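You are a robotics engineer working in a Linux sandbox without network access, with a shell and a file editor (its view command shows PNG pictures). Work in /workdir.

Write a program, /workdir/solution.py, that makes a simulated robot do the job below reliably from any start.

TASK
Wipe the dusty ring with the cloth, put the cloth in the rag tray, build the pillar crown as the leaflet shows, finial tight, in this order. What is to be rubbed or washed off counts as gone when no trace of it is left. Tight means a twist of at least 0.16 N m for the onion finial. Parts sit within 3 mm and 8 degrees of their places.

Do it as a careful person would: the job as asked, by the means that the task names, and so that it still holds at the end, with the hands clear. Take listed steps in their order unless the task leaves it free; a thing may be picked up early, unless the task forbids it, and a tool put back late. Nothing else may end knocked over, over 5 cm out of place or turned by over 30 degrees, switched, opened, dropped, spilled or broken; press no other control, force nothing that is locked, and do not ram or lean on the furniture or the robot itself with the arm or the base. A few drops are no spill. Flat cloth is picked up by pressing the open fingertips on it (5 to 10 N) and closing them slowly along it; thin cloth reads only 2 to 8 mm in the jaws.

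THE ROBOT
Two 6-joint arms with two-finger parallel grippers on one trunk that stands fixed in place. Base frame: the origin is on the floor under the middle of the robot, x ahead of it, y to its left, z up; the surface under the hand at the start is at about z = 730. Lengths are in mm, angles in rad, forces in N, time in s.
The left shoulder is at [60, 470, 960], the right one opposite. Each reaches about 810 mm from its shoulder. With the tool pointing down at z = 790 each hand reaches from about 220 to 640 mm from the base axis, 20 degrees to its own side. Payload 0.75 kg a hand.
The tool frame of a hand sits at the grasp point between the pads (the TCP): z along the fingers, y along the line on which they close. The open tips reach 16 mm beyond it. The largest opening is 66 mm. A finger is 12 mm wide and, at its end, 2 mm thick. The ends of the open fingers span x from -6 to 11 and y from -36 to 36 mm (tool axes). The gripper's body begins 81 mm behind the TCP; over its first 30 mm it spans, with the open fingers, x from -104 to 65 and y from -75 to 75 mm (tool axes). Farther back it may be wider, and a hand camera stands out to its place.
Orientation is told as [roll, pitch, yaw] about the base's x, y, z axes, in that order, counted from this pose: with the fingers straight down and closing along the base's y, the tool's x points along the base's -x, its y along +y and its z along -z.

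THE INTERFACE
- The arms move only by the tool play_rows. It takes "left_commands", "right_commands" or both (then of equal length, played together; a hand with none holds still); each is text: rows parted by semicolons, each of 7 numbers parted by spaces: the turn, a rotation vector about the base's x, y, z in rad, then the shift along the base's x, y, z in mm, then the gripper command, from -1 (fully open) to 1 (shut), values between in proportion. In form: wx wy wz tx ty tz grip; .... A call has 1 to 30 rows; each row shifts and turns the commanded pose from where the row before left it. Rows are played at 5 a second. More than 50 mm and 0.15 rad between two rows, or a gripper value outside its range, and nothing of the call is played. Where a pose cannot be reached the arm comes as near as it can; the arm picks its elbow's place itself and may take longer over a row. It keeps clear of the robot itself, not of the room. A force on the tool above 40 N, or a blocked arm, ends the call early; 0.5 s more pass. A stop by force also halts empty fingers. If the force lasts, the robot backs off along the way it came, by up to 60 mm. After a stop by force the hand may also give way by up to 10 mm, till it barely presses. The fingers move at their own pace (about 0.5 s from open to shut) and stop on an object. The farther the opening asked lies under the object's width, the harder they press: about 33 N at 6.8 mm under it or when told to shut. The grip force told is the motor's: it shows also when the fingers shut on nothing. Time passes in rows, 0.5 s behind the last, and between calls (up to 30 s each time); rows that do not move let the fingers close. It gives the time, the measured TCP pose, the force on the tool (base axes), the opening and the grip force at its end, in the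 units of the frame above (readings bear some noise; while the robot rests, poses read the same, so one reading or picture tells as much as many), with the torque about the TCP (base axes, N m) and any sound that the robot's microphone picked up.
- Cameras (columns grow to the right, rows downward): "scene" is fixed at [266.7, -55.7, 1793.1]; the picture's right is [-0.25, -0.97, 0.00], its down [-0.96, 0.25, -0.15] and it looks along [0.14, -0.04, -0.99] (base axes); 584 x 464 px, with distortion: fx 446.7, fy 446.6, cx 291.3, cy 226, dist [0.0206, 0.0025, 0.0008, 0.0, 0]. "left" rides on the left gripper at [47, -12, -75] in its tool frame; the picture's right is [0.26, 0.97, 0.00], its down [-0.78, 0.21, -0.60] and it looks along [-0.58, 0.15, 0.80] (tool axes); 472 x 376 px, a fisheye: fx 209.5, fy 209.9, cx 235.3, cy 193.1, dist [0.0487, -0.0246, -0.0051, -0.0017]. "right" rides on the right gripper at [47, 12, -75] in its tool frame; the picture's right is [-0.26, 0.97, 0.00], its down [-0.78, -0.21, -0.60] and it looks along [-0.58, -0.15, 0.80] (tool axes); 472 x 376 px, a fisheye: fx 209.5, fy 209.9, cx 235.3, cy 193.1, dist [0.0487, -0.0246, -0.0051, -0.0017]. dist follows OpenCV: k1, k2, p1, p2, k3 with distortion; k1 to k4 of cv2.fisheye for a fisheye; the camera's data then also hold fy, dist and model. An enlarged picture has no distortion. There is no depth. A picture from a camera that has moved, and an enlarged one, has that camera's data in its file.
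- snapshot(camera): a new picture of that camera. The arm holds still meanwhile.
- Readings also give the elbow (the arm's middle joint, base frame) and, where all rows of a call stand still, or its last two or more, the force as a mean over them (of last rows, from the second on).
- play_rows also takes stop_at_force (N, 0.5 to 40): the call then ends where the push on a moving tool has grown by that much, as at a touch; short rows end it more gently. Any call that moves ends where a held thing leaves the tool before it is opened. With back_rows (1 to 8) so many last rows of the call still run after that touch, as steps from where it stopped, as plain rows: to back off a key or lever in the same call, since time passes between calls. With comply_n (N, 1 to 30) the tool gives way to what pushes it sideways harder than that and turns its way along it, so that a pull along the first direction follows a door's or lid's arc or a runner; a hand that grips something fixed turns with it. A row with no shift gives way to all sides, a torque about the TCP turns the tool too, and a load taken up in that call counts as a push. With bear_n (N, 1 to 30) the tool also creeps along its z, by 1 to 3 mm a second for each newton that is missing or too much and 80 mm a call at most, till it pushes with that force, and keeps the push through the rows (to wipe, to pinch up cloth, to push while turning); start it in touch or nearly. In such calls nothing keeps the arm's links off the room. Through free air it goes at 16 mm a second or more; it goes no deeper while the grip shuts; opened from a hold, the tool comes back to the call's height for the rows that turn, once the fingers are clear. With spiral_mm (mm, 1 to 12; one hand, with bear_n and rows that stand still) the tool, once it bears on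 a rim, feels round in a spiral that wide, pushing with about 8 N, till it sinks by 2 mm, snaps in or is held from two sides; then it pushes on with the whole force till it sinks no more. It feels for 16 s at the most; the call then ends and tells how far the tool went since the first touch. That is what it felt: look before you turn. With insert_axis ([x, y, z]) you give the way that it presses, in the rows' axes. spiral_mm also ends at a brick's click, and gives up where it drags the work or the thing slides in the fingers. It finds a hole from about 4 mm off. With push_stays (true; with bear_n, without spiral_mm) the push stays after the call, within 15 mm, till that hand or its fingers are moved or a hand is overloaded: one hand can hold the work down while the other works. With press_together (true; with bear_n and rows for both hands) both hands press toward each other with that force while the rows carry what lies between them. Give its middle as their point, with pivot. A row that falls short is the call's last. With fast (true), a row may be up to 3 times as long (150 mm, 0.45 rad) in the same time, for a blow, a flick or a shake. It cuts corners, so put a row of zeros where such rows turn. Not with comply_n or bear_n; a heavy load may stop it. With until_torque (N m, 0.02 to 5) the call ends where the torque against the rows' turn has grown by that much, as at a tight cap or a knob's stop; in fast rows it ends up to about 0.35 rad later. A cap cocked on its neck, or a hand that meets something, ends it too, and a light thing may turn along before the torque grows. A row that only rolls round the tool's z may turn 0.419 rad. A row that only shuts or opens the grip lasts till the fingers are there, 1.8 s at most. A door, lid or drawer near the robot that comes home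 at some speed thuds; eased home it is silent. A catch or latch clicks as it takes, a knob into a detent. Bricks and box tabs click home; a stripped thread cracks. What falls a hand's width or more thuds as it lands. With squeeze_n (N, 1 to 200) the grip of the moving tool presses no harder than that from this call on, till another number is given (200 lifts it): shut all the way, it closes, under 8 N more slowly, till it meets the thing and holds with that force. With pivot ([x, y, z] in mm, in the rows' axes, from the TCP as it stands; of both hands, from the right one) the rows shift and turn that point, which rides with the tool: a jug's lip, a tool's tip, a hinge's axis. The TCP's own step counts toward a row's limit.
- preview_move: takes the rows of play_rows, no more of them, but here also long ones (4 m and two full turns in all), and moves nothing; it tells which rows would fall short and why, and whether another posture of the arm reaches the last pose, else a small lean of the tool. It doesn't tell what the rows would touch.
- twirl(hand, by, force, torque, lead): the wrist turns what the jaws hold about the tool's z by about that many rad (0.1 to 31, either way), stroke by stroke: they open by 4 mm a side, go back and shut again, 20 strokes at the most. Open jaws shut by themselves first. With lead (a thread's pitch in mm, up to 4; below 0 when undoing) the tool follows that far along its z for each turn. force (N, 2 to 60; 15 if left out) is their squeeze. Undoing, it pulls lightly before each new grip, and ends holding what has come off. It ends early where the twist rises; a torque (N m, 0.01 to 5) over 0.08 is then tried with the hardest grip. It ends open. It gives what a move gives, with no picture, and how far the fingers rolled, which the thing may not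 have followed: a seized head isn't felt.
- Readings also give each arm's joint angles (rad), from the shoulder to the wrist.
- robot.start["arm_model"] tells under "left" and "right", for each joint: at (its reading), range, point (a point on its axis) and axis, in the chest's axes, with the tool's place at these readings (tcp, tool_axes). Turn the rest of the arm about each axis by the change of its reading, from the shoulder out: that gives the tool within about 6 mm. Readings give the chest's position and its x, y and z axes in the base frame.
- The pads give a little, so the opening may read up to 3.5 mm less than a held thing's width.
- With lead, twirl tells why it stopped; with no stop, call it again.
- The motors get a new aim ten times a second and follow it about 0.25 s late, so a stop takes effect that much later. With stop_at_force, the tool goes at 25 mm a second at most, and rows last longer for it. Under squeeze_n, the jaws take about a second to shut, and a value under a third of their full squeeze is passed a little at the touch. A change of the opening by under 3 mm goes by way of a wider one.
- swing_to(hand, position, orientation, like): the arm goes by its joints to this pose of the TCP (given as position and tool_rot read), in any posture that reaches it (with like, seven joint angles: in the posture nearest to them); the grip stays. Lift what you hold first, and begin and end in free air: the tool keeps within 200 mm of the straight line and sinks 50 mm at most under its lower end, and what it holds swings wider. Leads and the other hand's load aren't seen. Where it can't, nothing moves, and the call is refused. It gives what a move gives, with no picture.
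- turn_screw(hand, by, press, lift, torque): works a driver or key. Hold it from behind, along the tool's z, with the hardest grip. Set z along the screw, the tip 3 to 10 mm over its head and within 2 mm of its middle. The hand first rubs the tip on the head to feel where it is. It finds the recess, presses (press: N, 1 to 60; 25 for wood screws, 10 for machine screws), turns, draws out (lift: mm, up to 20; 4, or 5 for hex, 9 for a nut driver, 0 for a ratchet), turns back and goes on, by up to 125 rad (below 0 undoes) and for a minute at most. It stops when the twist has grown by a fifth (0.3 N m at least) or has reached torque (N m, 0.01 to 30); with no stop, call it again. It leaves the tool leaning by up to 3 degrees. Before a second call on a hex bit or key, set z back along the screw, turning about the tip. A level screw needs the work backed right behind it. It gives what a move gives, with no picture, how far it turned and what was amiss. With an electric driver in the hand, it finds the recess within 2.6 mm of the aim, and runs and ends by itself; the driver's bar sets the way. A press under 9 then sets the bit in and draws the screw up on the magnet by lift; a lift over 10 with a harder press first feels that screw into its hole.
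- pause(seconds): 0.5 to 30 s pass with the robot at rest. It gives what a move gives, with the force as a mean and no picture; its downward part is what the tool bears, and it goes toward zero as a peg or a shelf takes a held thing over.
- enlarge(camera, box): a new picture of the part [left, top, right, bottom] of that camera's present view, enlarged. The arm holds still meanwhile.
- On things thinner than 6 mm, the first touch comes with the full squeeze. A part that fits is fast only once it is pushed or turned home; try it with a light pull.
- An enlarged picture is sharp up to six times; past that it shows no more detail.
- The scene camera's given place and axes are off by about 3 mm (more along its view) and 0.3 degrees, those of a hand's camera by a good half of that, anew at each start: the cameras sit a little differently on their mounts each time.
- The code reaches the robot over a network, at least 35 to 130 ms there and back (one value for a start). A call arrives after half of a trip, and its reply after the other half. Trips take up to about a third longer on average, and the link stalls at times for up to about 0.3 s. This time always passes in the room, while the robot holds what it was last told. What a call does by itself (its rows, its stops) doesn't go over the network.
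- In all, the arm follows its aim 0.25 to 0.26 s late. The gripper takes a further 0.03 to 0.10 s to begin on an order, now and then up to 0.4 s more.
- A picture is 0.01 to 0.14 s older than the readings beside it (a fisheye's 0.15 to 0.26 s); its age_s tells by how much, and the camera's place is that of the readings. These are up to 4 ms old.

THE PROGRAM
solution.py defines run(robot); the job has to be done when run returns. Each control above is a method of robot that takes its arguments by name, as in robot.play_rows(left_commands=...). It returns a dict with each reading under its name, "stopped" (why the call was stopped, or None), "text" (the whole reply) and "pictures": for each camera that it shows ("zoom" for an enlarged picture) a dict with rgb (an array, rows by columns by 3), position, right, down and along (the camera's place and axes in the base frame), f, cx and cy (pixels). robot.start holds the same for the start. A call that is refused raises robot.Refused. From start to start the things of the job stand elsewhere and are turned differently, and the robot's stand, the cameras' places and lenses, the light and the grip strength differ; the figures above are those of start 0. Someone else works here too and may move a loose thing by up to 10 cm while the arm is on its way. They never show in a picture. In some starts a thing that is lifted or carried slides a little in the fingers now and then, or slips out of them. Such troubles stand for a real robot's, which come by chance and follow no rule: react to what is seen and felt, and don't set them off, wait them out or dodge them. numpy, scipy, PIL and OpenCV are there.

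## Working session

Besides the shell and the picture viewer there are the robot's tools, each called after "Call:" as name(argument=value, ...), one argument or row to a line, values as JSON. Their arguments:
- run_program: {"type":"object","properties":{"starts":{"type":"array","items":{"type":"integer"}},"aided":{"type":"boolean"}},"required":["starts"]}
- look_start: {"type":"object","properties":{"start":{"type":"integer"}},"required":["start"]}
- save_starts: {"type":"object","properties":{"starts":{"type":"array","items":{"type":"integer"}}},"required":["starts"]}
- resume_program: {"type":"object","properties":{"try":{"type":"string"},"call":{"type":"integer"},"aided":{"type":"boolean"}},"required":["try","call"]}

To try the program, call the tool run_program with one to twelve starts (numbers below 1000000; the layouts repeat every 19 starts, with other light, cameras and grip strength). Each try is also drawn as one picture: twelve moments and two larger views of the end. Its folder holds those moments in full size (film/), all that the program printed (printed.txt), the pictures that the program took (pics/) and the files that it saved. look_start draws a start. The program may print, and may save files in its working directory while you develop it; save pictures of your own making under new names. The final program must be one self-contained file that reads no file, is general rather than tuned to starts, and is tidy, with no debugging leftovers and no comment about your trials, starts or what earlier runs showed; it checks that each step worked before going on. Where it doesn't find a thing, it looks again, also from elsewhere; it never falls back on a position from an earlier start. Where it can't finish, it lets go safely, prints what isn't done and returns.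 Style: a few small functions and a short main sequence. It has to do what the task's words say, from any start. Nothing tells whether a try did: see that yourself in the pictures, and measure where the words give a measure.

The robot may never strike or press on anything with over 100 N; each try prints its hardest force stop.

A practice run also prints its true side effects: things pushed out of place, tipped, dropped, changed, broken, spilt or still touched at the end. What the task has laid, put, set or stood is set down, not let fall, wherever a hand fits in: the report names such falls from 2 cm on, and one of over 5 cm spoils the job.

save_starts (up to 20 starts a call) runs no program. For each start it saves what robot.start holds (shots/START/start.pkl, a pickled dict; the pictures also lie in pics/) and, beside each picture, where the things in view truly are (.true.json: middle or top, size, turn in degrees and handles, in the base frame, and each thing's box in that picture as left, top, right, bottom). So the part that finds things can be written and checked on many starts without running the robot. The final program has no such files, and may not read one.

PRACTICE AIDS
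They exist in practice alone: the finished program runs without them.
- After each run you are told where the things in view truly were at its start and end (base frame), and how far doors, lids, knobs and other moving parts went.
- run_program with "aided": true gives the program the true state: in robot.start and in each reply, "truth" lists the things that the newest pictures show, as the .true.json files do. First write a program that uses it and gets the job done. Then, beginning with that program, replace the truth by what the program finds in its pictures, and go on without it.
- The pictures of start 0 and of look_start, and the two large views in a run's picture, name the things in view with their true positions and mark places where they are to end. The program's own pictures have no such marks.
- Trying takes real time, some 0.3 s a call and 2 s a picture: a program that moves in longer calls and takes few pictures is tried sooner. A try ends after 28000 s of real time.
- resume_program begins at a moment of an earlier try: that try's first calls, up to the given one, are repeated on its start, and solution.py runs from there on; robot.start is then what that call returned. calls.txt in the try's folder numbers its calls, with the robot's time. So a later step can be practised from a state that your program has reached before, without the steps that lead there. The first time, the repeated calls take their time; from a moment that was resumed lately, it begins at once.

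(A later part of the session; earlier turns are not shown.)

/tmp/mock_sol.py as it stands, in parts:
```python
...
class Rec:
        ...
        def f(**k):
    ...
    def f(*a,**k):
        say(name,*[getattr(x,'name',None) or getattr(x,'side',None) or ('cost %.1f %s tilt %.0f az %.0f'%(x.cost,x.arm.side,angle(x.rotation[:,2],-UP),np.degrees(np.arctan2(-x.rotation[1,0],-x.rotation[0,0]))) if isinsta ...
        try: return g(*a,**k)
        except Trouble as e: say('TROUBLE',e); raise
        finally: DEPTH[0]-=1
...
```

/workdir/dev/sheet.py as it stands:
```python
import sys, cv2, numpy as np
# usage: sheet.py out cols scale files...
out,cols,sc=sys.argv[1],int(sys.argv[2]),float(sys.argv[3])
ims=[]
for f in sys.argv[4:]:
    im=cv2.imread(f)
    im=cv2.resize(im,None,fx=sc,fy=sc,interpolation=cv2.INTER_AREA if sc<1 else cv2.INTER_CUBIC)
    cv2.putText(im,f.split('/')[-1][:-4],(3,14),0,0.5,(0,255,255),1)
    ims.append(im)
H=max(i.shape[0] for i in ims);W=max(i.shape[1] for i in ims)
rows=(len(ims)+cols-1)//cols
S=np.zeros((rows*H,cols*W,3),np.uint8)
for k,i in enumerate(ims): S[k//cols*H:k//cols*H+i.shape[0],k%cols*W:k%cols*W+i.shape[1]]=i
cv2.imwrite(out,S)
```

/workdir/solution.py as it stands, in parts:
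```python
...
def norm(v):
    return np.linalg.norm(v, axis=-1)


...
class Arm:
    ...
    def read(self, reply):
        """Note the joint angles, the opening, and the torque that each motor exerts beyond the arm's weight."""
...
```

```bash
cd /workdir; grep -il "left the tool" runs/*/log.txt | head -30; grep -i "left the tool" runs/04[3-9]*/log.txt runs/05*/log.txt | cut -c1-200 | head -30; cat dev/harness.py | head -70
```

```text
runs/037_start4/log.txt
runs/040_start22/log.txt
runs/041_start48/log.txt
runs/043_start38/log.txt
runs/043_start39/log.txt
runs/043_start49/log.txt
runs/043_start59/log.txt
runs/044_start0/log.txt
runs/044_start4/log.txt
runs/045_start16/log.txt
runs/045_start18/log.txt
runs/045_start4/log.txt
runs/045_start5/log.txt
runs/046_start400/log.txt
runs/046_start402/log.txt
runs/046_start407/log.txt
runs/046_start409/log.txt
runs/046_start410/log.txt
runs/046_start416/log.txt
runs/048_start4/log.txt
runs/049_start411/log.txt
runs/049_start414/log.txt
runs/049_start427/log.txt
runs/050_start409/log.txt
runs/050_start44/log.txt
runs/051_start409/log.txt
runs/051_start44/log.txt
runs/052_start461/log.txt
runs/052_start462/log.txt
runs/052_start463/log.txt
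runs/043_start38/log.txt: 145   337     STOP stopped in row 6 (left hand): the held thing left the tool; the commanded pose is now the measured one
runs/043_start38/log.txt: 146   338     TROUBLE stopped in row 6 (left hand): the held thing left the tool; the commanded pose is now the measured one
runs/043_start38/log.txt: 146   338   TROUBLE stopped in row 6 (left hand): the held thing left the tool; the commanded pose is now the measured one
runs/043_start38/log.txt: 390   994     STOP stopped in row 6 (left hand): the held thing left the tool; the commanded pose is now the measured one
runs/043_start39/log.txt: 143   335     STOP stopped in row 7 (left hand): the held thing left the tool; the commanded pose is now the measured one
runs/043_start39/log.txt: 144   336     TROUBLE stopped in row 7 (left hand): the held thing left the tool; the commanded pose is now the measured one
runs/043_start39/log.txt: 144   336   TROUBLE stopped in row 7 (left hand): the held thing left the tool; the commanded pose is now the measured one
runs/043_start39/log.txt: 570  1317     STOP stopped in row 5 (left hand): the held thing left the tool; the commanded pose is now the measured one
runs/043_start49/log.txt: 373   945     STOP stopped in row 12 (left hand): the held thing left the tool; the commanded pose is now the measured one
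runs/043_start59/log.txt: 172   418     STOP stopped in row 8 (left hand): the held thing left the tool; the commanded pose is now the measured one
runs/043_start59/log.txt: 173   419     TROUBLE stopped in row 8 (left hand): the held thing left the tool; the commanded pose is now the measured one
runs/043_start59/log.txt: 173   419   TROUBLE stopped in row 8 (left hand): the held thing left the tool; the commanded pose is now the measured one
runs/044_start0/log.txt: 291   688     STOP stopped in row 6 (right hand): the held thing left the tool; the commanded pose is now the measured one
runs/044_start0/log.txt: 292   689     TROUBLE stopped in row 6 (right hand): the held thing left the tool; the commanded pose is now the measured one
runs/044_start0/log.txt: 292   689   TROUBLE stopped in row 6 (right hand): the held thing left the tool; the commanded pose is now the measured one
runs/044_start0/log.txt: 292   689 RETRY stopped in row 6 (right hand): the held thing left the tool; the commanded pose is now the measured one
runs/044_start0/log.txt: 362   838   STOP stopped in row 6 (right hand): the held thing left the tool; the commanded pose is now the measured one
runs/044_start0/log.txt: 363   839   TROUBLE stopped in row 6 (right hand): the held thing left the tool; the commanded pose is now the measured one
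runs/044_start4/log.txt:  50   122   STOP stopped in row 6 (left hand): the held thing left the tool; the commanded pose is now the measured one
runs/044_start4/log.txt:  51   123   TROUBLE stopped in row 6 (left hand): the held thing left the tool; the commanded pose is now the measured one
runs/044_start4/log.txt: 298   676   STOP stopped in row 6 (left hand): the held thing left the tool; the commanded pose is now the measured one
runs/044_start4/log.txt: 299   677   TROUBLE stopped in row 6 (left hand): the held thing left the tool; the commanded pose is now the measured one
runs/045_start16/log.txt: 320   663   STOP stopped in row 6 (right hand): the held thing left the tool; the commanded pose is now the measured one
runs/045_start16/log.txt: 321   664   TROUBLE stopped in row 6 (right hand): the held thing left the tool; the commanded pose is now the measured one
runs/045_start18/log.txt: 255   520   STOP stopped in row 12 (left hand): the held thing left the tool; the commanded pose is now the measured one
runs/045_start18/log.txt: 256   521   TROUBLE stopped in row 12 (left hand): the held thing left the tool; the commanded pose is now the measured one
runs/045_start18/log.txt: 256   521 RETRY stopped in row 12 (left hand): the held thing left the tool; the commanded pose is now the measured one
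runs/045_start18/log.txt: 326   680   STOP stopped in row 6 (left hand): the held thing left the tool; the commanded pose is now the measured one
runs/045_start18/log.txt: 327   680   TROUBLE stopped in row 6 (left hand): the held thing left the tool; the commanded pose is now the measured one
runs/045_start18/log.txt: 327   680 RETRY stopped in row 6 (left hand): the held thing left the tool; the commanded pose is now the measured one
# ---- dev harness
import pickle,time,os,traceback
np.set_printoptions(precision=1,suppress=True,linewidth=200)
class Rec:
    def __init__(s,r): s.r=r; s.Refused=r.Refused; s.start=r.start; s.log=[]; s.t=0; s.truth=[]
    def __getattr__(s,n):
        def f(**k):
            o=getattr(s.r,n)(**k)
            s.log.append((n,k,o)); s.t=o.get('t',s.t)
            if o.get('truth') and n=='snapshot': s.truth=o['truth']
            if o.get('stopped'): say('STOP',o['stopped'])
            for l in o.get('text','').split('\n'):
                if l and n=='play_rows' and not l.startswith(('left','right','chest','t:','stopped')): say('TEXT',l)
            if n in('twirl',): say(k,[l for l in o['text'].split('\n') if not l.startswith(('right_','chest'))])
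            return o
        return f
RB=[None]; DEPTH=[0]; T0=time.time()
def say(*a):
    open('log.txt','a').write('%4d %5.0f '%(len(RB[0].log),RB[0].t)+'  '*DEPTH[0]+' '.join(str(x) for x in a)+'\n')
def _overlay(view,solid,pose,tag):
    im=cv2.resize(view.rgb[...,::-1].astype(np.uint8),None,fx=2,fy=2,interpolation=cv2.INTER_CUBIC)
    for u in view.project(posed_outline(solid,pose,view.eye)[0]):
        if view.shows(u): cv2.circle(im,(int(round(u[0]*2+.5)),int(round(u[1]*2+.5))),1,(255,0,255),-1)
    cv2.imwrite('ov_%03d_%s.jpg'%(len(RB[0].log),tag),im)
_locate=locate
def locate(view,solid,guesses,*a,**k):
    r=_locate(view,solid,guesses,*a,**k)
    if 'tries' not in k:
        tag='r%dh%d'%(solid.radius,solid.height)
        ax=r.pose[1][:,2]
        say('fit',tag,'q%.2f'%r.quality,r.pose[0],'moved',r.pose[0]-guesses[0][0],'lean',np.degrees(ax[:2]),_true(solid,r.pose)); _overlay(view,solid,r.pose,tag)
    return r
def _wrap(name):
    g=globals()[name]
    def f(*a,**k):
        say(name,*[getattr(x,'name',None) or getattr(x,'side',None) or ('cost %.1f %s tilt %.0f az %.0f'%(x.cost,x.arm.side,angle(x.rotation[:,2],-UP),np.degrees(np.arctan2(-x.rotation[1,0],-x.rotation[0,0]))) if isinstance(x,Stance) else x if isinstance(x,(np.ndarray,int,float)) else '') for x in a[1:]]); DEPTH[0]+=1
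        try: return g(*a,**k)
        except Trouble as e: say('TROUBLE',e); raise
        finally: DEPTH[0]-=1
    globals()[name]=f
for _n in 'inspect survey calibrate pick set_down relay thread slide_plate place_plate wipe pick_cloth stow_cloth flip start_finial tighten take_stock present fit crown lay_cloth withdraw'.split():
    if _n in globals(): _wrap(_n)
def _wm(name):
    g=getattr(Arm,name)
    def f(self,p,*a,**k):
        n=len(RB[0].log); g(self,p,*a,**k); say(name,self.side[0],p,'err',self.pose()[0]-p,'calls',len(RB[0].log)-n,'E',self.effort,'w',self.width)
    setattr(Arm,name,f)
_wm('move')
def _true(solid,pose):
    c=pose[0]+pose[1][:,2]*(74.5 if solid.height==149 else solid.height/2)
    T=[t for t in RB[0].truth if 'centre' in t and 'size' in t and (solid.height==149)==('plate' in t['name']) and abs(t['size'][2]-solid.height)<3]
    if not T: return ''
    t=min(T,key=lambda t:norm(c-t['centre'])); return 'vs true %s tilt %s'%(c-t['centre'],t.get('tilt'))
def sharpen(robot,view,solid,guesses,spread,frame=np.eye(3),focus=None):
    pose=guesses[0]; view=view.enlarge(robot,np.vstack([place_points(g,solid.hull if focus is None else focus) for g in guesses]))
    r=max((refine(view,solid,g,spread,frame,(10,7,5,3,3)) for g in guesses),key=lambda f:f.score); tag='Zr%dh%d'%(solid.radius,solid.height)
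    say(' zoom q%.2f'%r.quality,r.pose[0],'moved',r.pose[0]-pose[0],'lean',np.degrees(r.pose[1][:2,2]),_true(solid,r.pose)); _overlay(view,solid,r.pose,tag)
    return r
_press=Arm.press
def _pr(self,*a,**k):
    p=self.pose()[0]; r=_press(self,*a,**k); say('press',a[0],k,'went',self.pose()[0]-p,'E',self.effort,'w',self.width,[l for l in RB[0].log[-1][2]['text'].split('\n') if not l.startswith(('left','right','chest','t:','stopped'))]); return r
Arm.press=_pr
def dev(robot,main):
    RB[0]=robot=Rec(robot)
    try: main(robot)
    except Trouble as e: print('TROUBLE',e)
    except Exception as e: say(traceback.format_exc()); print('CRASH',repr(e))
    finally: pickle.dump((robot.start,robot.log),open('rec.pkl','wb')); say('end; real %.0f s'%(time.time()-T0))
_run=run
def begin(robot):
```

```bash
cd /workdir; cat > /tmp/recov.py <<'E'
import sys,glob,os,re
for d in sorted(glob.glob('runs/053*')):
    pics=sorted(f for f in os.listdir(d+'/pics') if f.endswith('.png'))
    calls=[l.split() for l in open(d+'/calls.txt')]
    calls=[(int(c[0]),float(c[1]),c[3]) for c in calls]
    pc=[c for c in calls if c[2] in('snapshot','enlarge')]
    pics=[p for p in pics if not p.startswith('000')]
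    assert len(pc)==len(pics),(len(pc),len(pics))
    print('==',d)
    for i in range(len(pics)-1):
        if 'left' in pics[i] and 'right' in pics[i+1] and pc[i+1][0]==pc[i][0]+1 and pc[i][1]>110:
            a=pc[i-1][0]; b=pc[i][0]
            print('  survey',pics[i],'t',pc[i][1],'prev',pics[i-3:i],' '.join('%.1f'%(calls[k][1]-calls[k-1][1]) for k in range(a,b-1)))
E
python3 /tmp/recov.py
```

```text
== runs/053_start472
  survey 105_left.png t 220.0 prev ['080_right.png', '088_right.png', '093_left.png'] 1.5 0.9 1.0 4.6 0.9 3.4 4.0 1.3 1.4
== runs/053_start473
== runs/053_start474
  survey 215_left.png t 382.3 prev ['189_zoom.png', '190_zoom.png', '204_left.png'] 1.3 1.0 0.9 4.7 1.0 3.8 5.1 1.4 1.4
== runs/053_start475
  survey 140_left.png t 244.8 prev ['116_zoom.png', '118_zoom.png', '126_right.png'] 5.3 6.1 1.1 1.0 1.0 1.0 5.0 1.3 3.0 1.4 1.4
  survey 177_left.png t 305.3 prev ['158_left.png', '160_left.png', '161_zoom.png'] 2.3 1.2 2.1 1.0 1.0 1.0 1.4 4.7 1.4 3.6 2.5 1.4 1.4
  survey 252_left.png t 420.9 prev ['226_zoom.png', '237_left.png', '238_zoom.png'] 2.6 1.6 1.6 1.8 1.0 1.0 1.4 4.7 1.6 4.8 1.3 1.5
  survey 331_left.png t 576.8 prev ['314_zoom.png', '318_left.png', '319_zoom.png'] 2.6 1.0 1.0 0.9 1.4 4.7 1.4 5.2 1.4 1.4
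  survey 392_left.png t 680.9 prev ['375_left.png', '377_left.png', '378_zoom.png'] 2.9 1.1 2.2 1.0 1.0 1.0 1.0 4.6 1.4 3.4 5.6 1.4 1.4
  survey 482_left.png t 833.3 prev ['465_left.png', '467_left.png', '468_zoom.png'] 2.3 1.2 2.1 1.0 1.0 1.0 1.4 4.7 1.4 3.8 4.6 1.4 1.4
  survey 611_left.png t 1075.1 prev ['591_left.png', '592_zoom.png', '593_zoom.png'] 3.9 1.6 1.6 2.4 1.2 5.0 1.8 1.0 1.0 1.0 4.7 1.4 7.1 0.8 1.4 1.4
== runs/053_start476
== runs/053_start477
== runs/053_start478
  survey 103_left.png t 200.7 prev ['081_left.png', '089_left.png', '091_left.png'] 1.4 1.0 0.9 4.6 1.2 3.5 2.9 1.4 1.4
  survey 199_left.png t 367.3 prev ['185_right.png', '188_left.png', '189_zoom.png'] 2.1 0.9 1.0 4.7 1.5 4.9 1.4 1.3
== runs/053_start479
== runs/053_start480
  survey 199_left.png t 338.6 prev ['181_left.png', '183_left.png', '184_zoom.png'] 2.9 1.8 2.2 1.1 1.1 1.1 1.1 4.7 1.5 3.4 3.9 1.5 1.4
  survey 217_left.png t 369.8 prev ['206_zoom.png', '207_zoom.png', '211_left.png'] 8.7 4.9 1.5 1.4
  survey 301_left.png t 519.4 prev ['283_zoom.png', '287_left.png', '288_zoom.png'] 3.6 1.1 1.0 1.0 1.5 4.8 1.4 1.7 4.1 1.5 1.4
== runs/053_start482
  survey 073_left.png t 131.3 prev ['055_zoom.png', '056_zoom.png', '060_left.png'] 1.4 1.2 1.3 4.7 1.0 2.9 3.1 1.4 1.4
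== runs/053_start484
  survey 305_left.png t 580.8 prev ['285_right.png', '286_zoom.png', '294_left.png'] 1.5 1.1 1.0 4.8 1.1 3.4 3.2 1.5 1.4
== runs/053_start485
```

```bash
cd /workdir/runs; mkdir -p /tmp/p; rm -f /tmp/p/*; for x in 472/093_left 472/105_left 474/204_left 474/215_left 478/091_left 478/103_left 478/188_left 478/199_left 480/183_left 480/199_left 480/211_left 480/217_left 480/287_left 480/301_left 482/060_left 484/294_left; do s=${x%/*}; n=${x#*/}; cp 053_start$s/pics/$n.png /tmp/p/${s}_$n.png; done; python3 ../dev/sheet.py /tmp/s3.png 4 0.8 /tmp/p/*.png
```

```text
(no output)
```

View /tmp/s3.png

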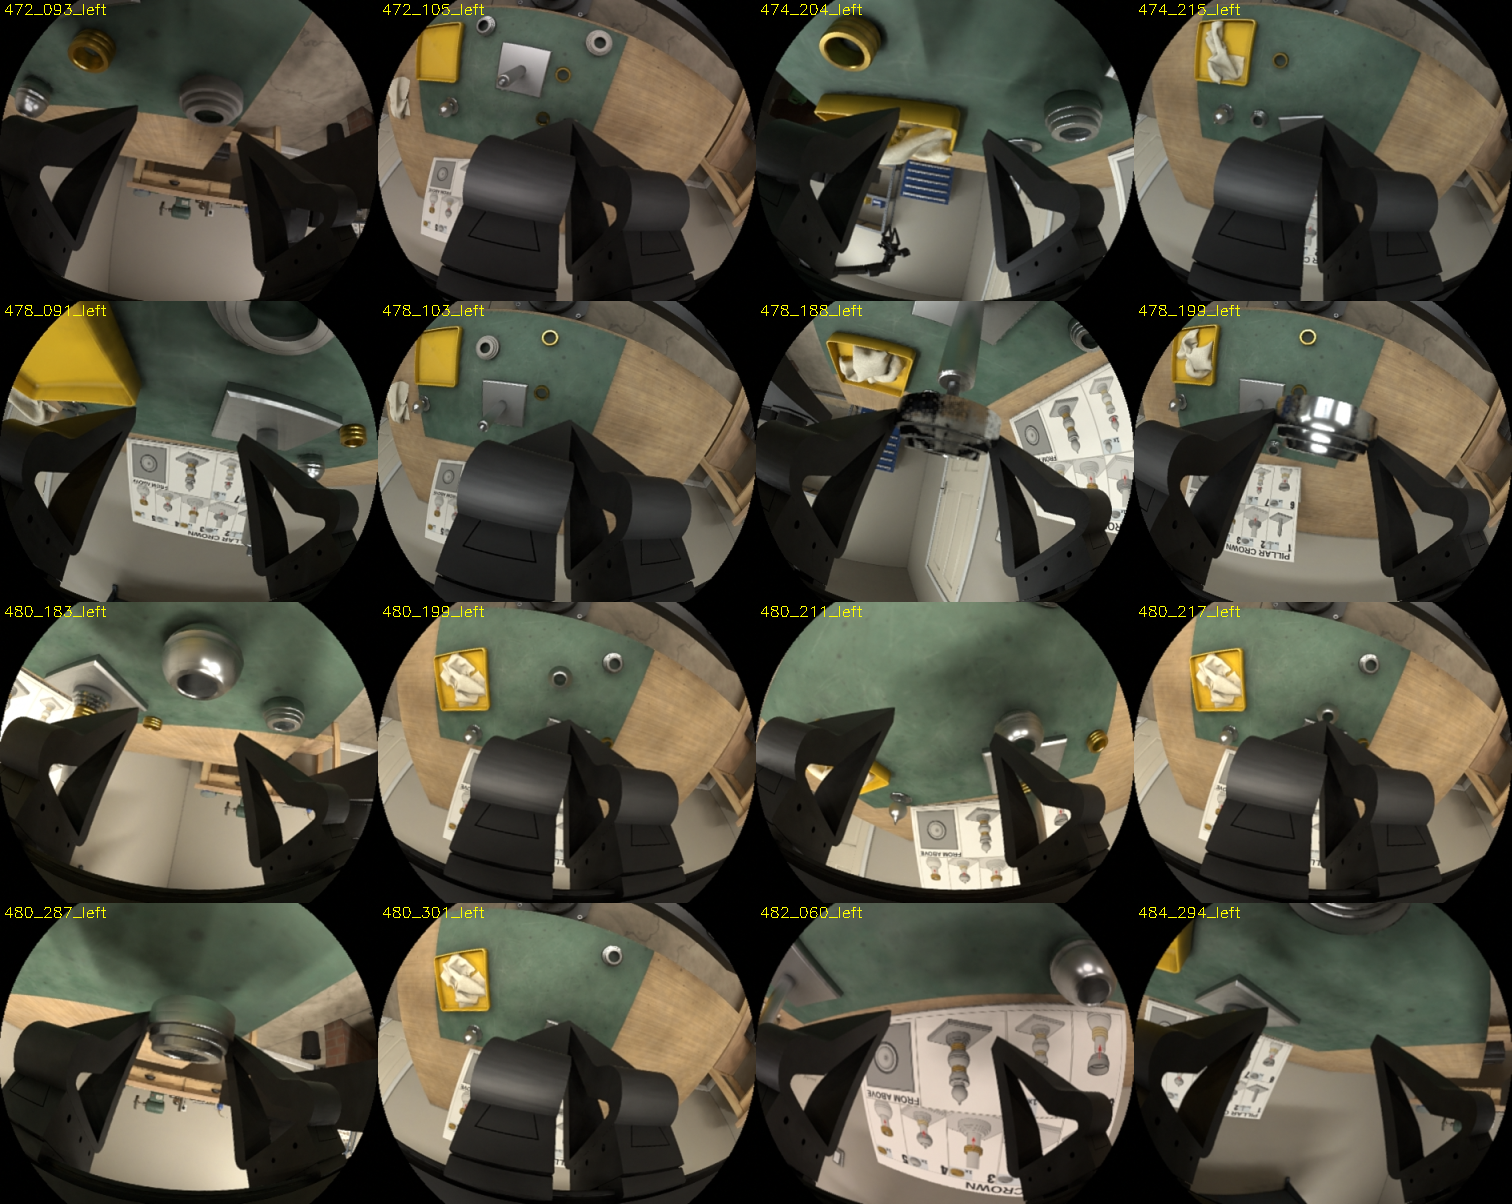

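View /workdir/runs/053_start476/film.png

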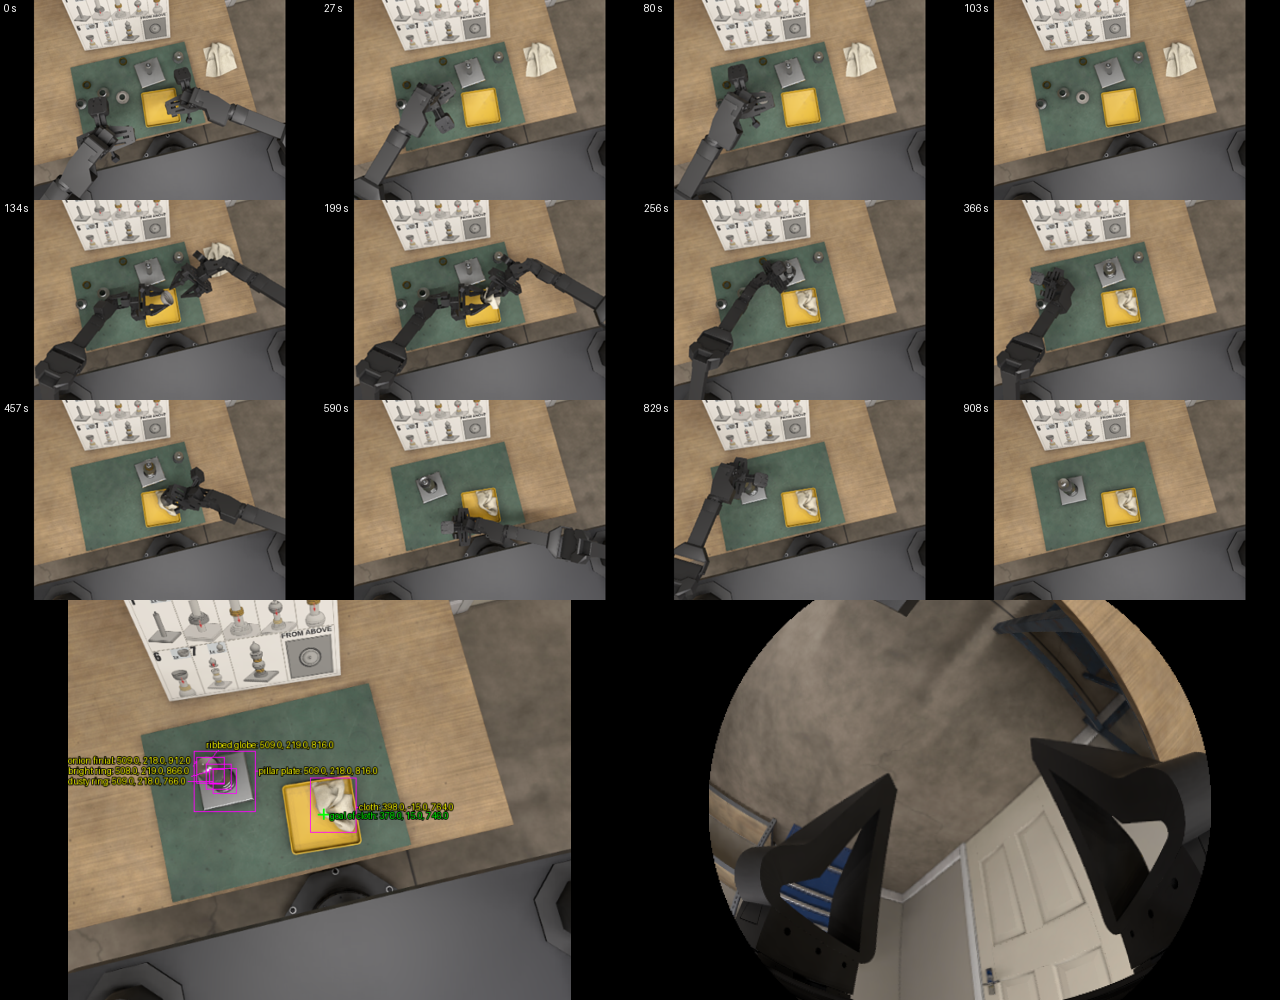

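```bash
cd /workdir/runs; ls 053_start476/film; cat ../src/i_cloth.py; cat > /tmp/cl.py <<'E'
import cv2,glob,numpy as np,os
T=[]
for d in sorted(glob.glob('/workdir/runs/053*')):
    fs=sorted(glob.glob(d+'/film/*.png')+glob.glob(d+'/film/*.jpg'))
    f=[x for x in fs if 'left' not in x and 'right' not in x][-1]
    im=cv2.imread(f); h=cv2.cvtColor(im,cv2.COLOR_BGR2HSV)
    m=((h[...,0]>17)&(h[...,0]<32)&(h[...,1]>170)&(h[...,2]>90)).astype(np.uint8)
    m=cv2.morphologyEx(m,cv2.MORPH_CLOSE,np.ones((9,9)))
    n,l,s,c=cv2.connectedComponentsWithStats(m); k=1+np.argmax(s[1:,4]); x,y=s[k,0]+s[k,2]/2,s[k,1]+s[k,3]/2
    t=cv2.resize(cv2.getRectSubPix(im,(120,120),(x,y)),None,fx=3,fy=3,interpolation=cv2.INTER_CUBIC)
    cv2.putText(t,d[-3:],(3,16),0,.6,(255,255,255),2); T.append(t)
cv2.imwrite('/tmp/s4.png',np.vstack([np.hstack(T[i:i+4]) for i in (0,4,8)]))
E
python3 /tmp/cl.py
```

```text
00_0s.png
01_27s.png
02_80s.png
03_103s.png
04_134s.png
05_199s.png
06_256s.png
07_366s.png
08_457s.png
09_590s.png
10_829s.png
11_908s.png


# ---------------------------------------------------------------- the cloth

CLOTH_MIDDLE = np.array([-10, -10, 16])  # where the bulk of the pinched cloth hangs, in tool axes


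def check_cloth(arm):
    if not 0.8 < arm.width < 15:
        raise Trouble('the cloth is not in the fingers')


def over(arm, place, z):
    """The pose of a hand that points down at a place from that height."""
    return level(place, z), tool(np.degrees(np.arctan2(*(place - arm.shoulder)[1::-1])), 0)


def hues(view, points):
    u = view.project(points)
    return np.where(view.shows(u), tint(sample(view.smooth, u), 0, 1), np.nan)


def go_to_cloth(bench):
    """Find the cloth from above and go down over its middle; tells whether it still lies as it did."""
    arm = bench.right
    travel(bench, arm, arm.reach(*over(arm, bench.cloth.centre, 1000)))
    view = past_hand(bench, arm)
    bench.cloth = find_cloth(bench, [view]) or bench.cloth
    place = level(bench.cloth.centre, bench.surface(bench.cloth.centre))
    travel(bench, arm, arm.reach(*over(arm, place, place[2] + 90)))
    arm.move(place + UP * 34, step=12)
    ground = place + UP * 10 + grid(72, 8, EX, EY)
    return np.mean(np.abs(hues(past_hand(bench, arm), ground) - hues(view, ground)) > 0.03) < 0.07


def pick_cloth(bench):
    """Press the open fingertips on the cloth, close them along it and lift it."""
    arm = bench.right
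    if not bench.cloth:
        raise Trouble('the cloth is not in sight')
    arm.opening = WIDE_OPEN
    if not go_to_cloth(bench):
        go_to_cloth(bench)
    arm.rest(9, bear_n=6)
    arm.play([np.zeros(6)] * 8, np.linspace(WIDE_OPEN, 0, 8), bear_n=6)
    arm.shift(UP * 160, 25)
    check_cloth(arm)
    bench.cloth_home = bench.cloth_home or bench.cloth
    bench.cloth, bench.cloth_holder = None, arm


def lay_cloth(bench, bed):
    """Lay the held cloth along a diagonal of the tray or of its old place."""
    arm = bench.right
    pose = level(bed.centre, bench.surface(bed.centre) + 22), turn(UP * bed.yaw)
    holds = [(CLOTH_MIDDLE, tool(0, tilt).T) for tilt in (0, 12, 24)]
    blocks = [block for block in obstacles(bench) if block is not bed]
    stance = best_stance(bench, arm, pose, holds, WIDE_OPEN, blocks, UP * 80, range(45, 360, 90))
    if stance.hold is None:
        raise Trouble('no room to lay the cloth down')
    take_turn(bench, arm)
    travel(bench, arm, arm.reach(*aim(stance, above(pose, 90))))
    check_cloth(arm)
    arm.move(*aim(stance, pose), step=12)
    arm.grip(WIDE_OPEN)
    bench.cloth_holder = None
    arm.shift(UP * 110, 20)


def sheen(ring):
    """How strongly the held ring's side mirrors its surroundings; dust blurs that."""
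    arm = ring.holder
    view = arm.look()
    check_hold(ring, view)
    pose = compose(arm.pose(), ring.pose)
    view = view.enlarge(arm.robot, place_points(pose, ring.solid.hull))
    eye = place_points(invert(pose), view.eye)
    arcs = [[heading(np.degrees(np.arctan2(eye[1], eye[0])) + a) * r + UP * z for a in range(-54, 55, 3)]
            for r, z in ((30, 4), (30, 8), (25.8, 15), (21.3, 21))]
    shades = np.log(sample(view.smooth, view.project(place_points(pose, np.array(arcs)))).mean(-1) + 10)
    return np.abs(np.diff(shades, 2)).mean()


def rub(bench, pose, radius):
    """Push the cloth into the presented ring, circle it round three times, and draw it back."""
    right = bench.right
    p, R = facing(bench, pose, -4)
    right.move(p, R)
    circles = [p + radius * min(1, k / 3, (30 - k) / 2) * pose[1] @ heading(36 * k) for k in range(1, 31)]
    right.play(right.rows([right.reach(point, R) for point in circles]))
    right.move(*facing(bench, pose, 100), step=25)
    check_cloth(right)
    bench.left.rest(1)


def wipe(bench, ring):
    """Rub the ring, which the left hand holds, until it shines, and then once more."""
    left, right = bench.arms
    flip(bench, ring)
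    pose = present(bench, ring)
    offset = pose[0] - compose(left.pose(), ring.pose)[0]
    right.move(*facing(bench, pose, 100))
    pick_cloth(bench)
    travel(bench, right, right.reach(*facing(bench, pose, 100)))
    shines = [sheen(ring)]
    while len(shines) < 4 or min(shines[-2:]) < 0.08:
        if len(shines) > 10:
            raise Trouble('the dust does not come off')
        p, R = compose(left.pose(), ring.pose)
        rub(bench, (p + offset, R), 19.5 + len(shines) / 2)
        shines.append(sheen(ring))
    say('shines', np.round(np.array(shines) * 100))
    bench.wiped = True


def in_tray(bench):
    return bench.cloth and gap_to(bench.tray, bench.cloth.centre) < -45


def stow_cloth(bench):
    """Lay the cloth in the tray and see that it lies there."""
    arm = bench.right
    if not in_tray(bench):
        if not bench.cloth_holder:
            pick_cloth(bench)
        lay_cloth(bench, bench.tray)
        travel(bench, arm, overview(arm))
        views = [past_hand(bench, arm)]
        say('tray', bench.tray.centre, find_tray(bench, views), find_cloth(bench, views))
        bench.tray, bench.cloth = find_tray(bench, views) or bench.tray, find_cloth(bench, views)
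    if not in_tray(bench):
        raise Trouble('the cloth does not lie in the tray')
    bench.stowed = True
```

View /tmp/s4.png

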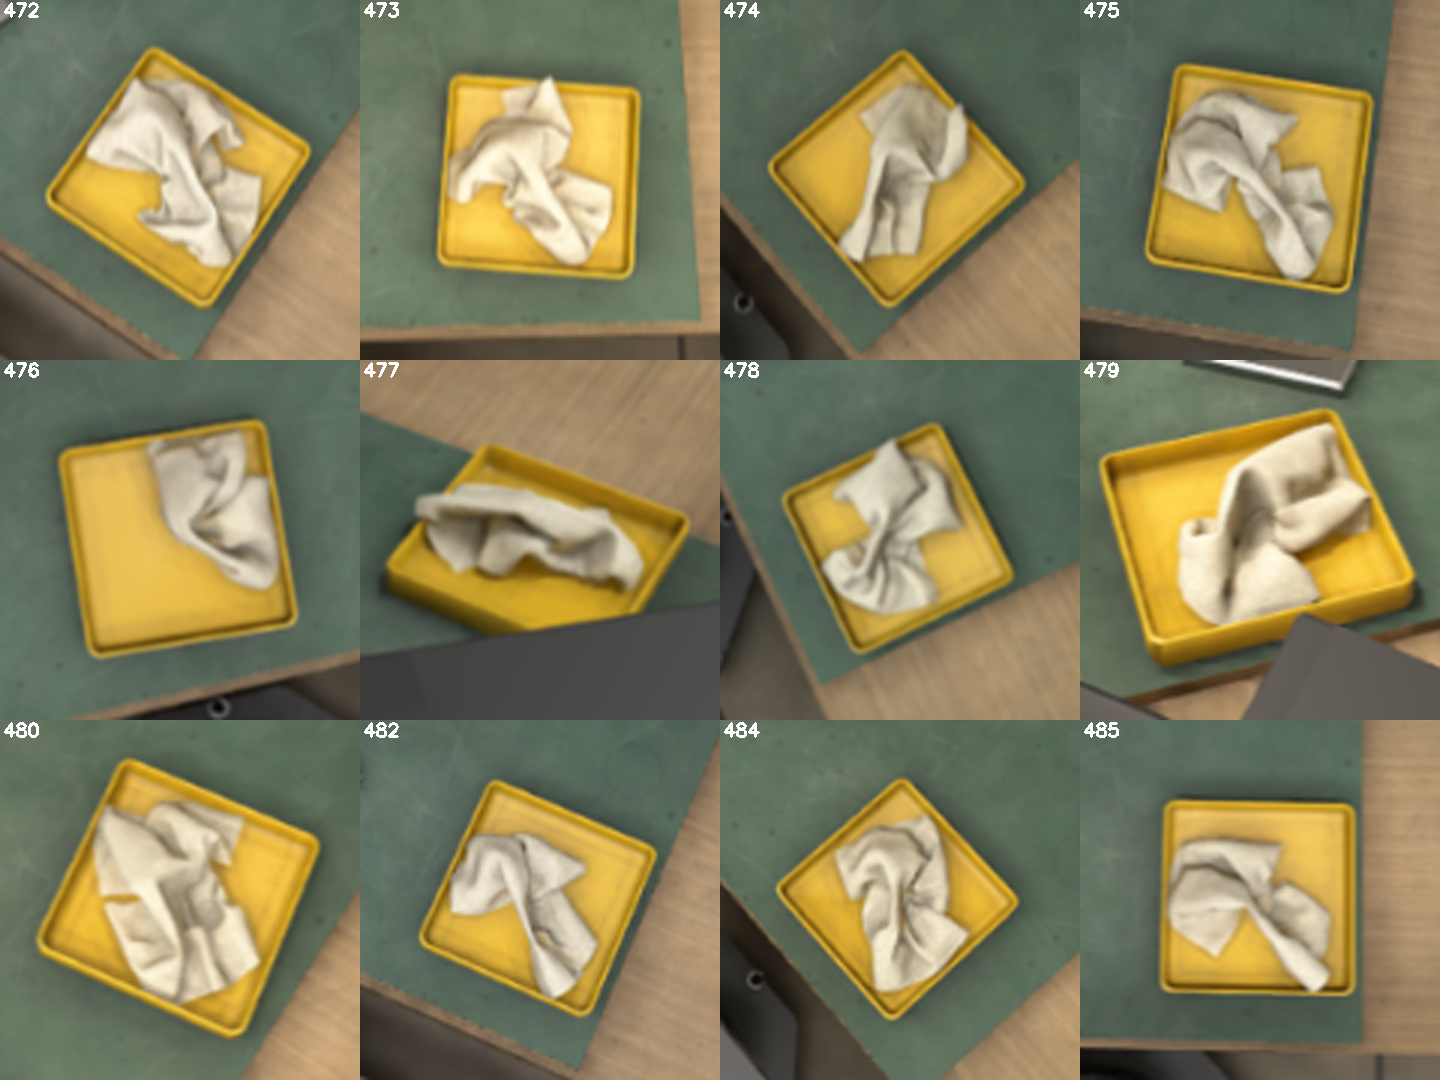

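```bash
cd /workdir; cat > /tmp/w.py <<'E'
import cv2,glob,numpy as np,os
A,B,C=[],[],[]
def tile(f,t):
    im=cv2.resize(cv2.imread(f),(250,210),interpolation=cv2.INTER_AREA); cv2.putText(im,t,(3,16),0,.5,(0,255,255),1); return im
for d in sorted(glob.glob('/workdir/runs/053*')):
    p=sorted(f for f in os.listdir(d+'/pics') if f.endswith('.png'))
    k=''.join(x[4] for x in p)
    import re
    m=re.search('(lzz){4,}',k)
    A.append(tile(d+'/pics/'+p[m.start()+2],d[-3:]+' before')); B.append(tile(d+'/pics/'+p[m.end()-1],d[-3:]+' after'))
    C.append(tile(d+'/pics/'+p[k.rfind('lzz')],d[-3:]+' top'))
cv2.imwrite('/tmp/s5.png',np.vstack([np.hstack(T[i:i+6]) for i in (0,6) for T in (A,B,C)]))
E
python3 /tmp/w.py; for d in runs/052_*; do python3 - $d <<'E'
import sys,re,numpy as np
P=[np.array(list(map(float,m.split()))) for m in re.findall(r'fit r\d+h149 q\S+ \[([^\]]+)\]',open(sys.argv[1]+'/log.txt').read())]
print(sys.argv[1][-3:], round(float(np.linalg.norm((P[-1]-P[0])[:2]))) if P else None,end='; ')
E
done; cmp solution.py runs/053_start485/solution.py && echo identical
```

```text
460 69; 461 53; 462 131; 463 282; 464 82; 465 230; 466 219; 467 187; 468 133; 469 110; 470 5; 471 137; identicalTraceback (most recent call last):
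  File "/tmp/w.py", line 10, in <module>
    A.append(tile(d+'/pics/'+p[m.start()+2],d[-3:]+' before')); B.append(tile(d+'/pics/'+p[m.end()-1],d[-3:]+' after'))
                               ^^^^^^^
AttributeError: 'NoneType' object has no attribute 'start'
```

View /tmp/s5.png

```text
The path /tmp/s5.png does not exist. Please provide a valid path.
```

```bash
cd /workdir; for d in runs/053*; do echo -n "${d: -3} "; ls $d/pics | grep png | cut -c5 | tr -d '\n' | cut -c28-130; done
```

```text
472 zzrrzrzrzrrllrzzzzzzzzzzllzlzrrrlzzlzzlzzlzzlzzrlzzllzlzlzzllzlzlzzllzlzlzzllzlzlzllzlzrrzrzllzlzlzzllr
473 zzllzlzrrrlzzlzzlzzlzzrlzzllzlzlzzlzllzlzlzzlzllzlzlzzlzllzlzrrzrzllzlzlzzllrrzrzrzllzlzlzzllllllll
474 zzllzlzrrrlzzlzzlzzlzzrlzzllzlzlzzllzlzlzzllrzzzzzzzllzlzlzzllzlzrrzrzllzlzlzzllrrzrzrzllzlzlzzllllllll
475 zzllzlzrrrlzzlzzlzzlzzrlrzzzzzzzzzzlllzlrzzzzzzzzzzlllzlzlzllzlzlzzlzlrzszzzzzzlzllzlzlzzllllzlzlrzzzzz
476 zzszllzlzrrrlzzlzzlzzlzzrlzzllzlzlzzllzlzlzzllzlzlzzllzlzrrzrzllzlzlzzllrrzrzrzllzlzlzzllllllll
477 llzlzrrrlzzlzzlzzlzrlzzllzlzlzzllzlzlzzllzlzlzzllzlzrrzrzllzlzlzzllrrzrzrzllzlzlzzllllllll
478 zzszrrllllrzzzzzzzzzzszzllzlzrrrlzzlzzlzzlzzrlzlrzzzzzzzzzlzllzlzlzzllzlzlzzllzlzlzzllzlzlzzllzlzrrzrzl
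479 zzllzlzrrrlzzlzzlzzlzzlzzrlzzllzlzlzzllzlzlzzllzlzlzzllzlzrrzrzllzlzlzzllrrzrzrzllzlzlzzllllllll
480 zzllzlzrrrlzzlzzlzzlzzrlzzllzlzlzzllzlrzzzzzzzllrslllzlzlzzllzlzlzzllzlzlrzzzzzzlllzlzrrzrzllzlzlzzllrr
482 zzllrzzzzzzzzzzrrllzlzrrrlzzlzzlzzlzzrlzzllzlzlzzllzlzlzzlzllzlzlzzllllzlzrrzrzllzlzlzzllzlzlzllzlzlzzl
484 zzszllzlzlzrrllzlzrrrlzzlzzlzzlzzrlzzllzlzlzzllzlzlzzllzlzlzzllzlzrrzrzllrzzzzzzllzlzlzzllrrzrzrzllzlzl
485 zzrrllzlzrrrlzzlzzlzzlzzrlzzllzlzlzzlzllzlzlzzllzlzlzzllzlzrrzrzllzlzlzzrrrrzrzrzllzlzlzzllllllll
```

```bash
cd /workdir; sed -i "s/'(lzz){4,}'/'(?<=rrr)(lzz?){4,}'/" /tmp/w.py; python3 /tmp/w.py
```

```text
(no output)
```

View /tmp/s5.png

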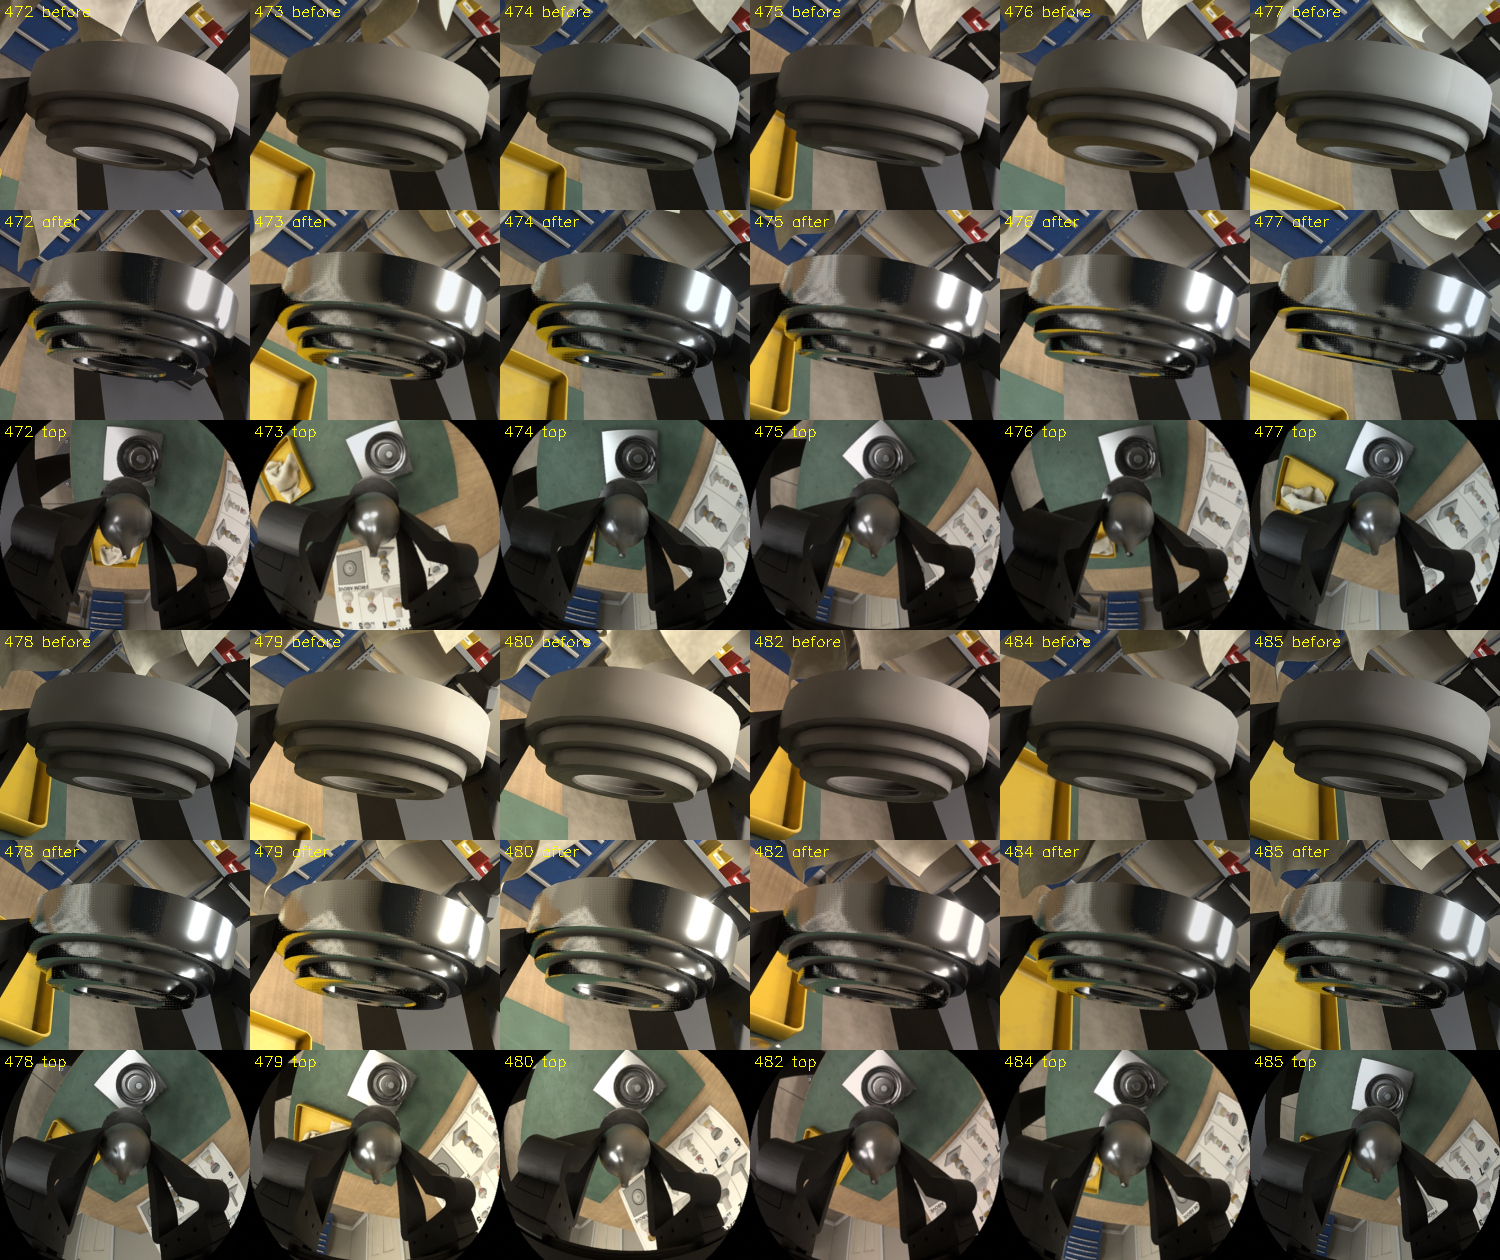

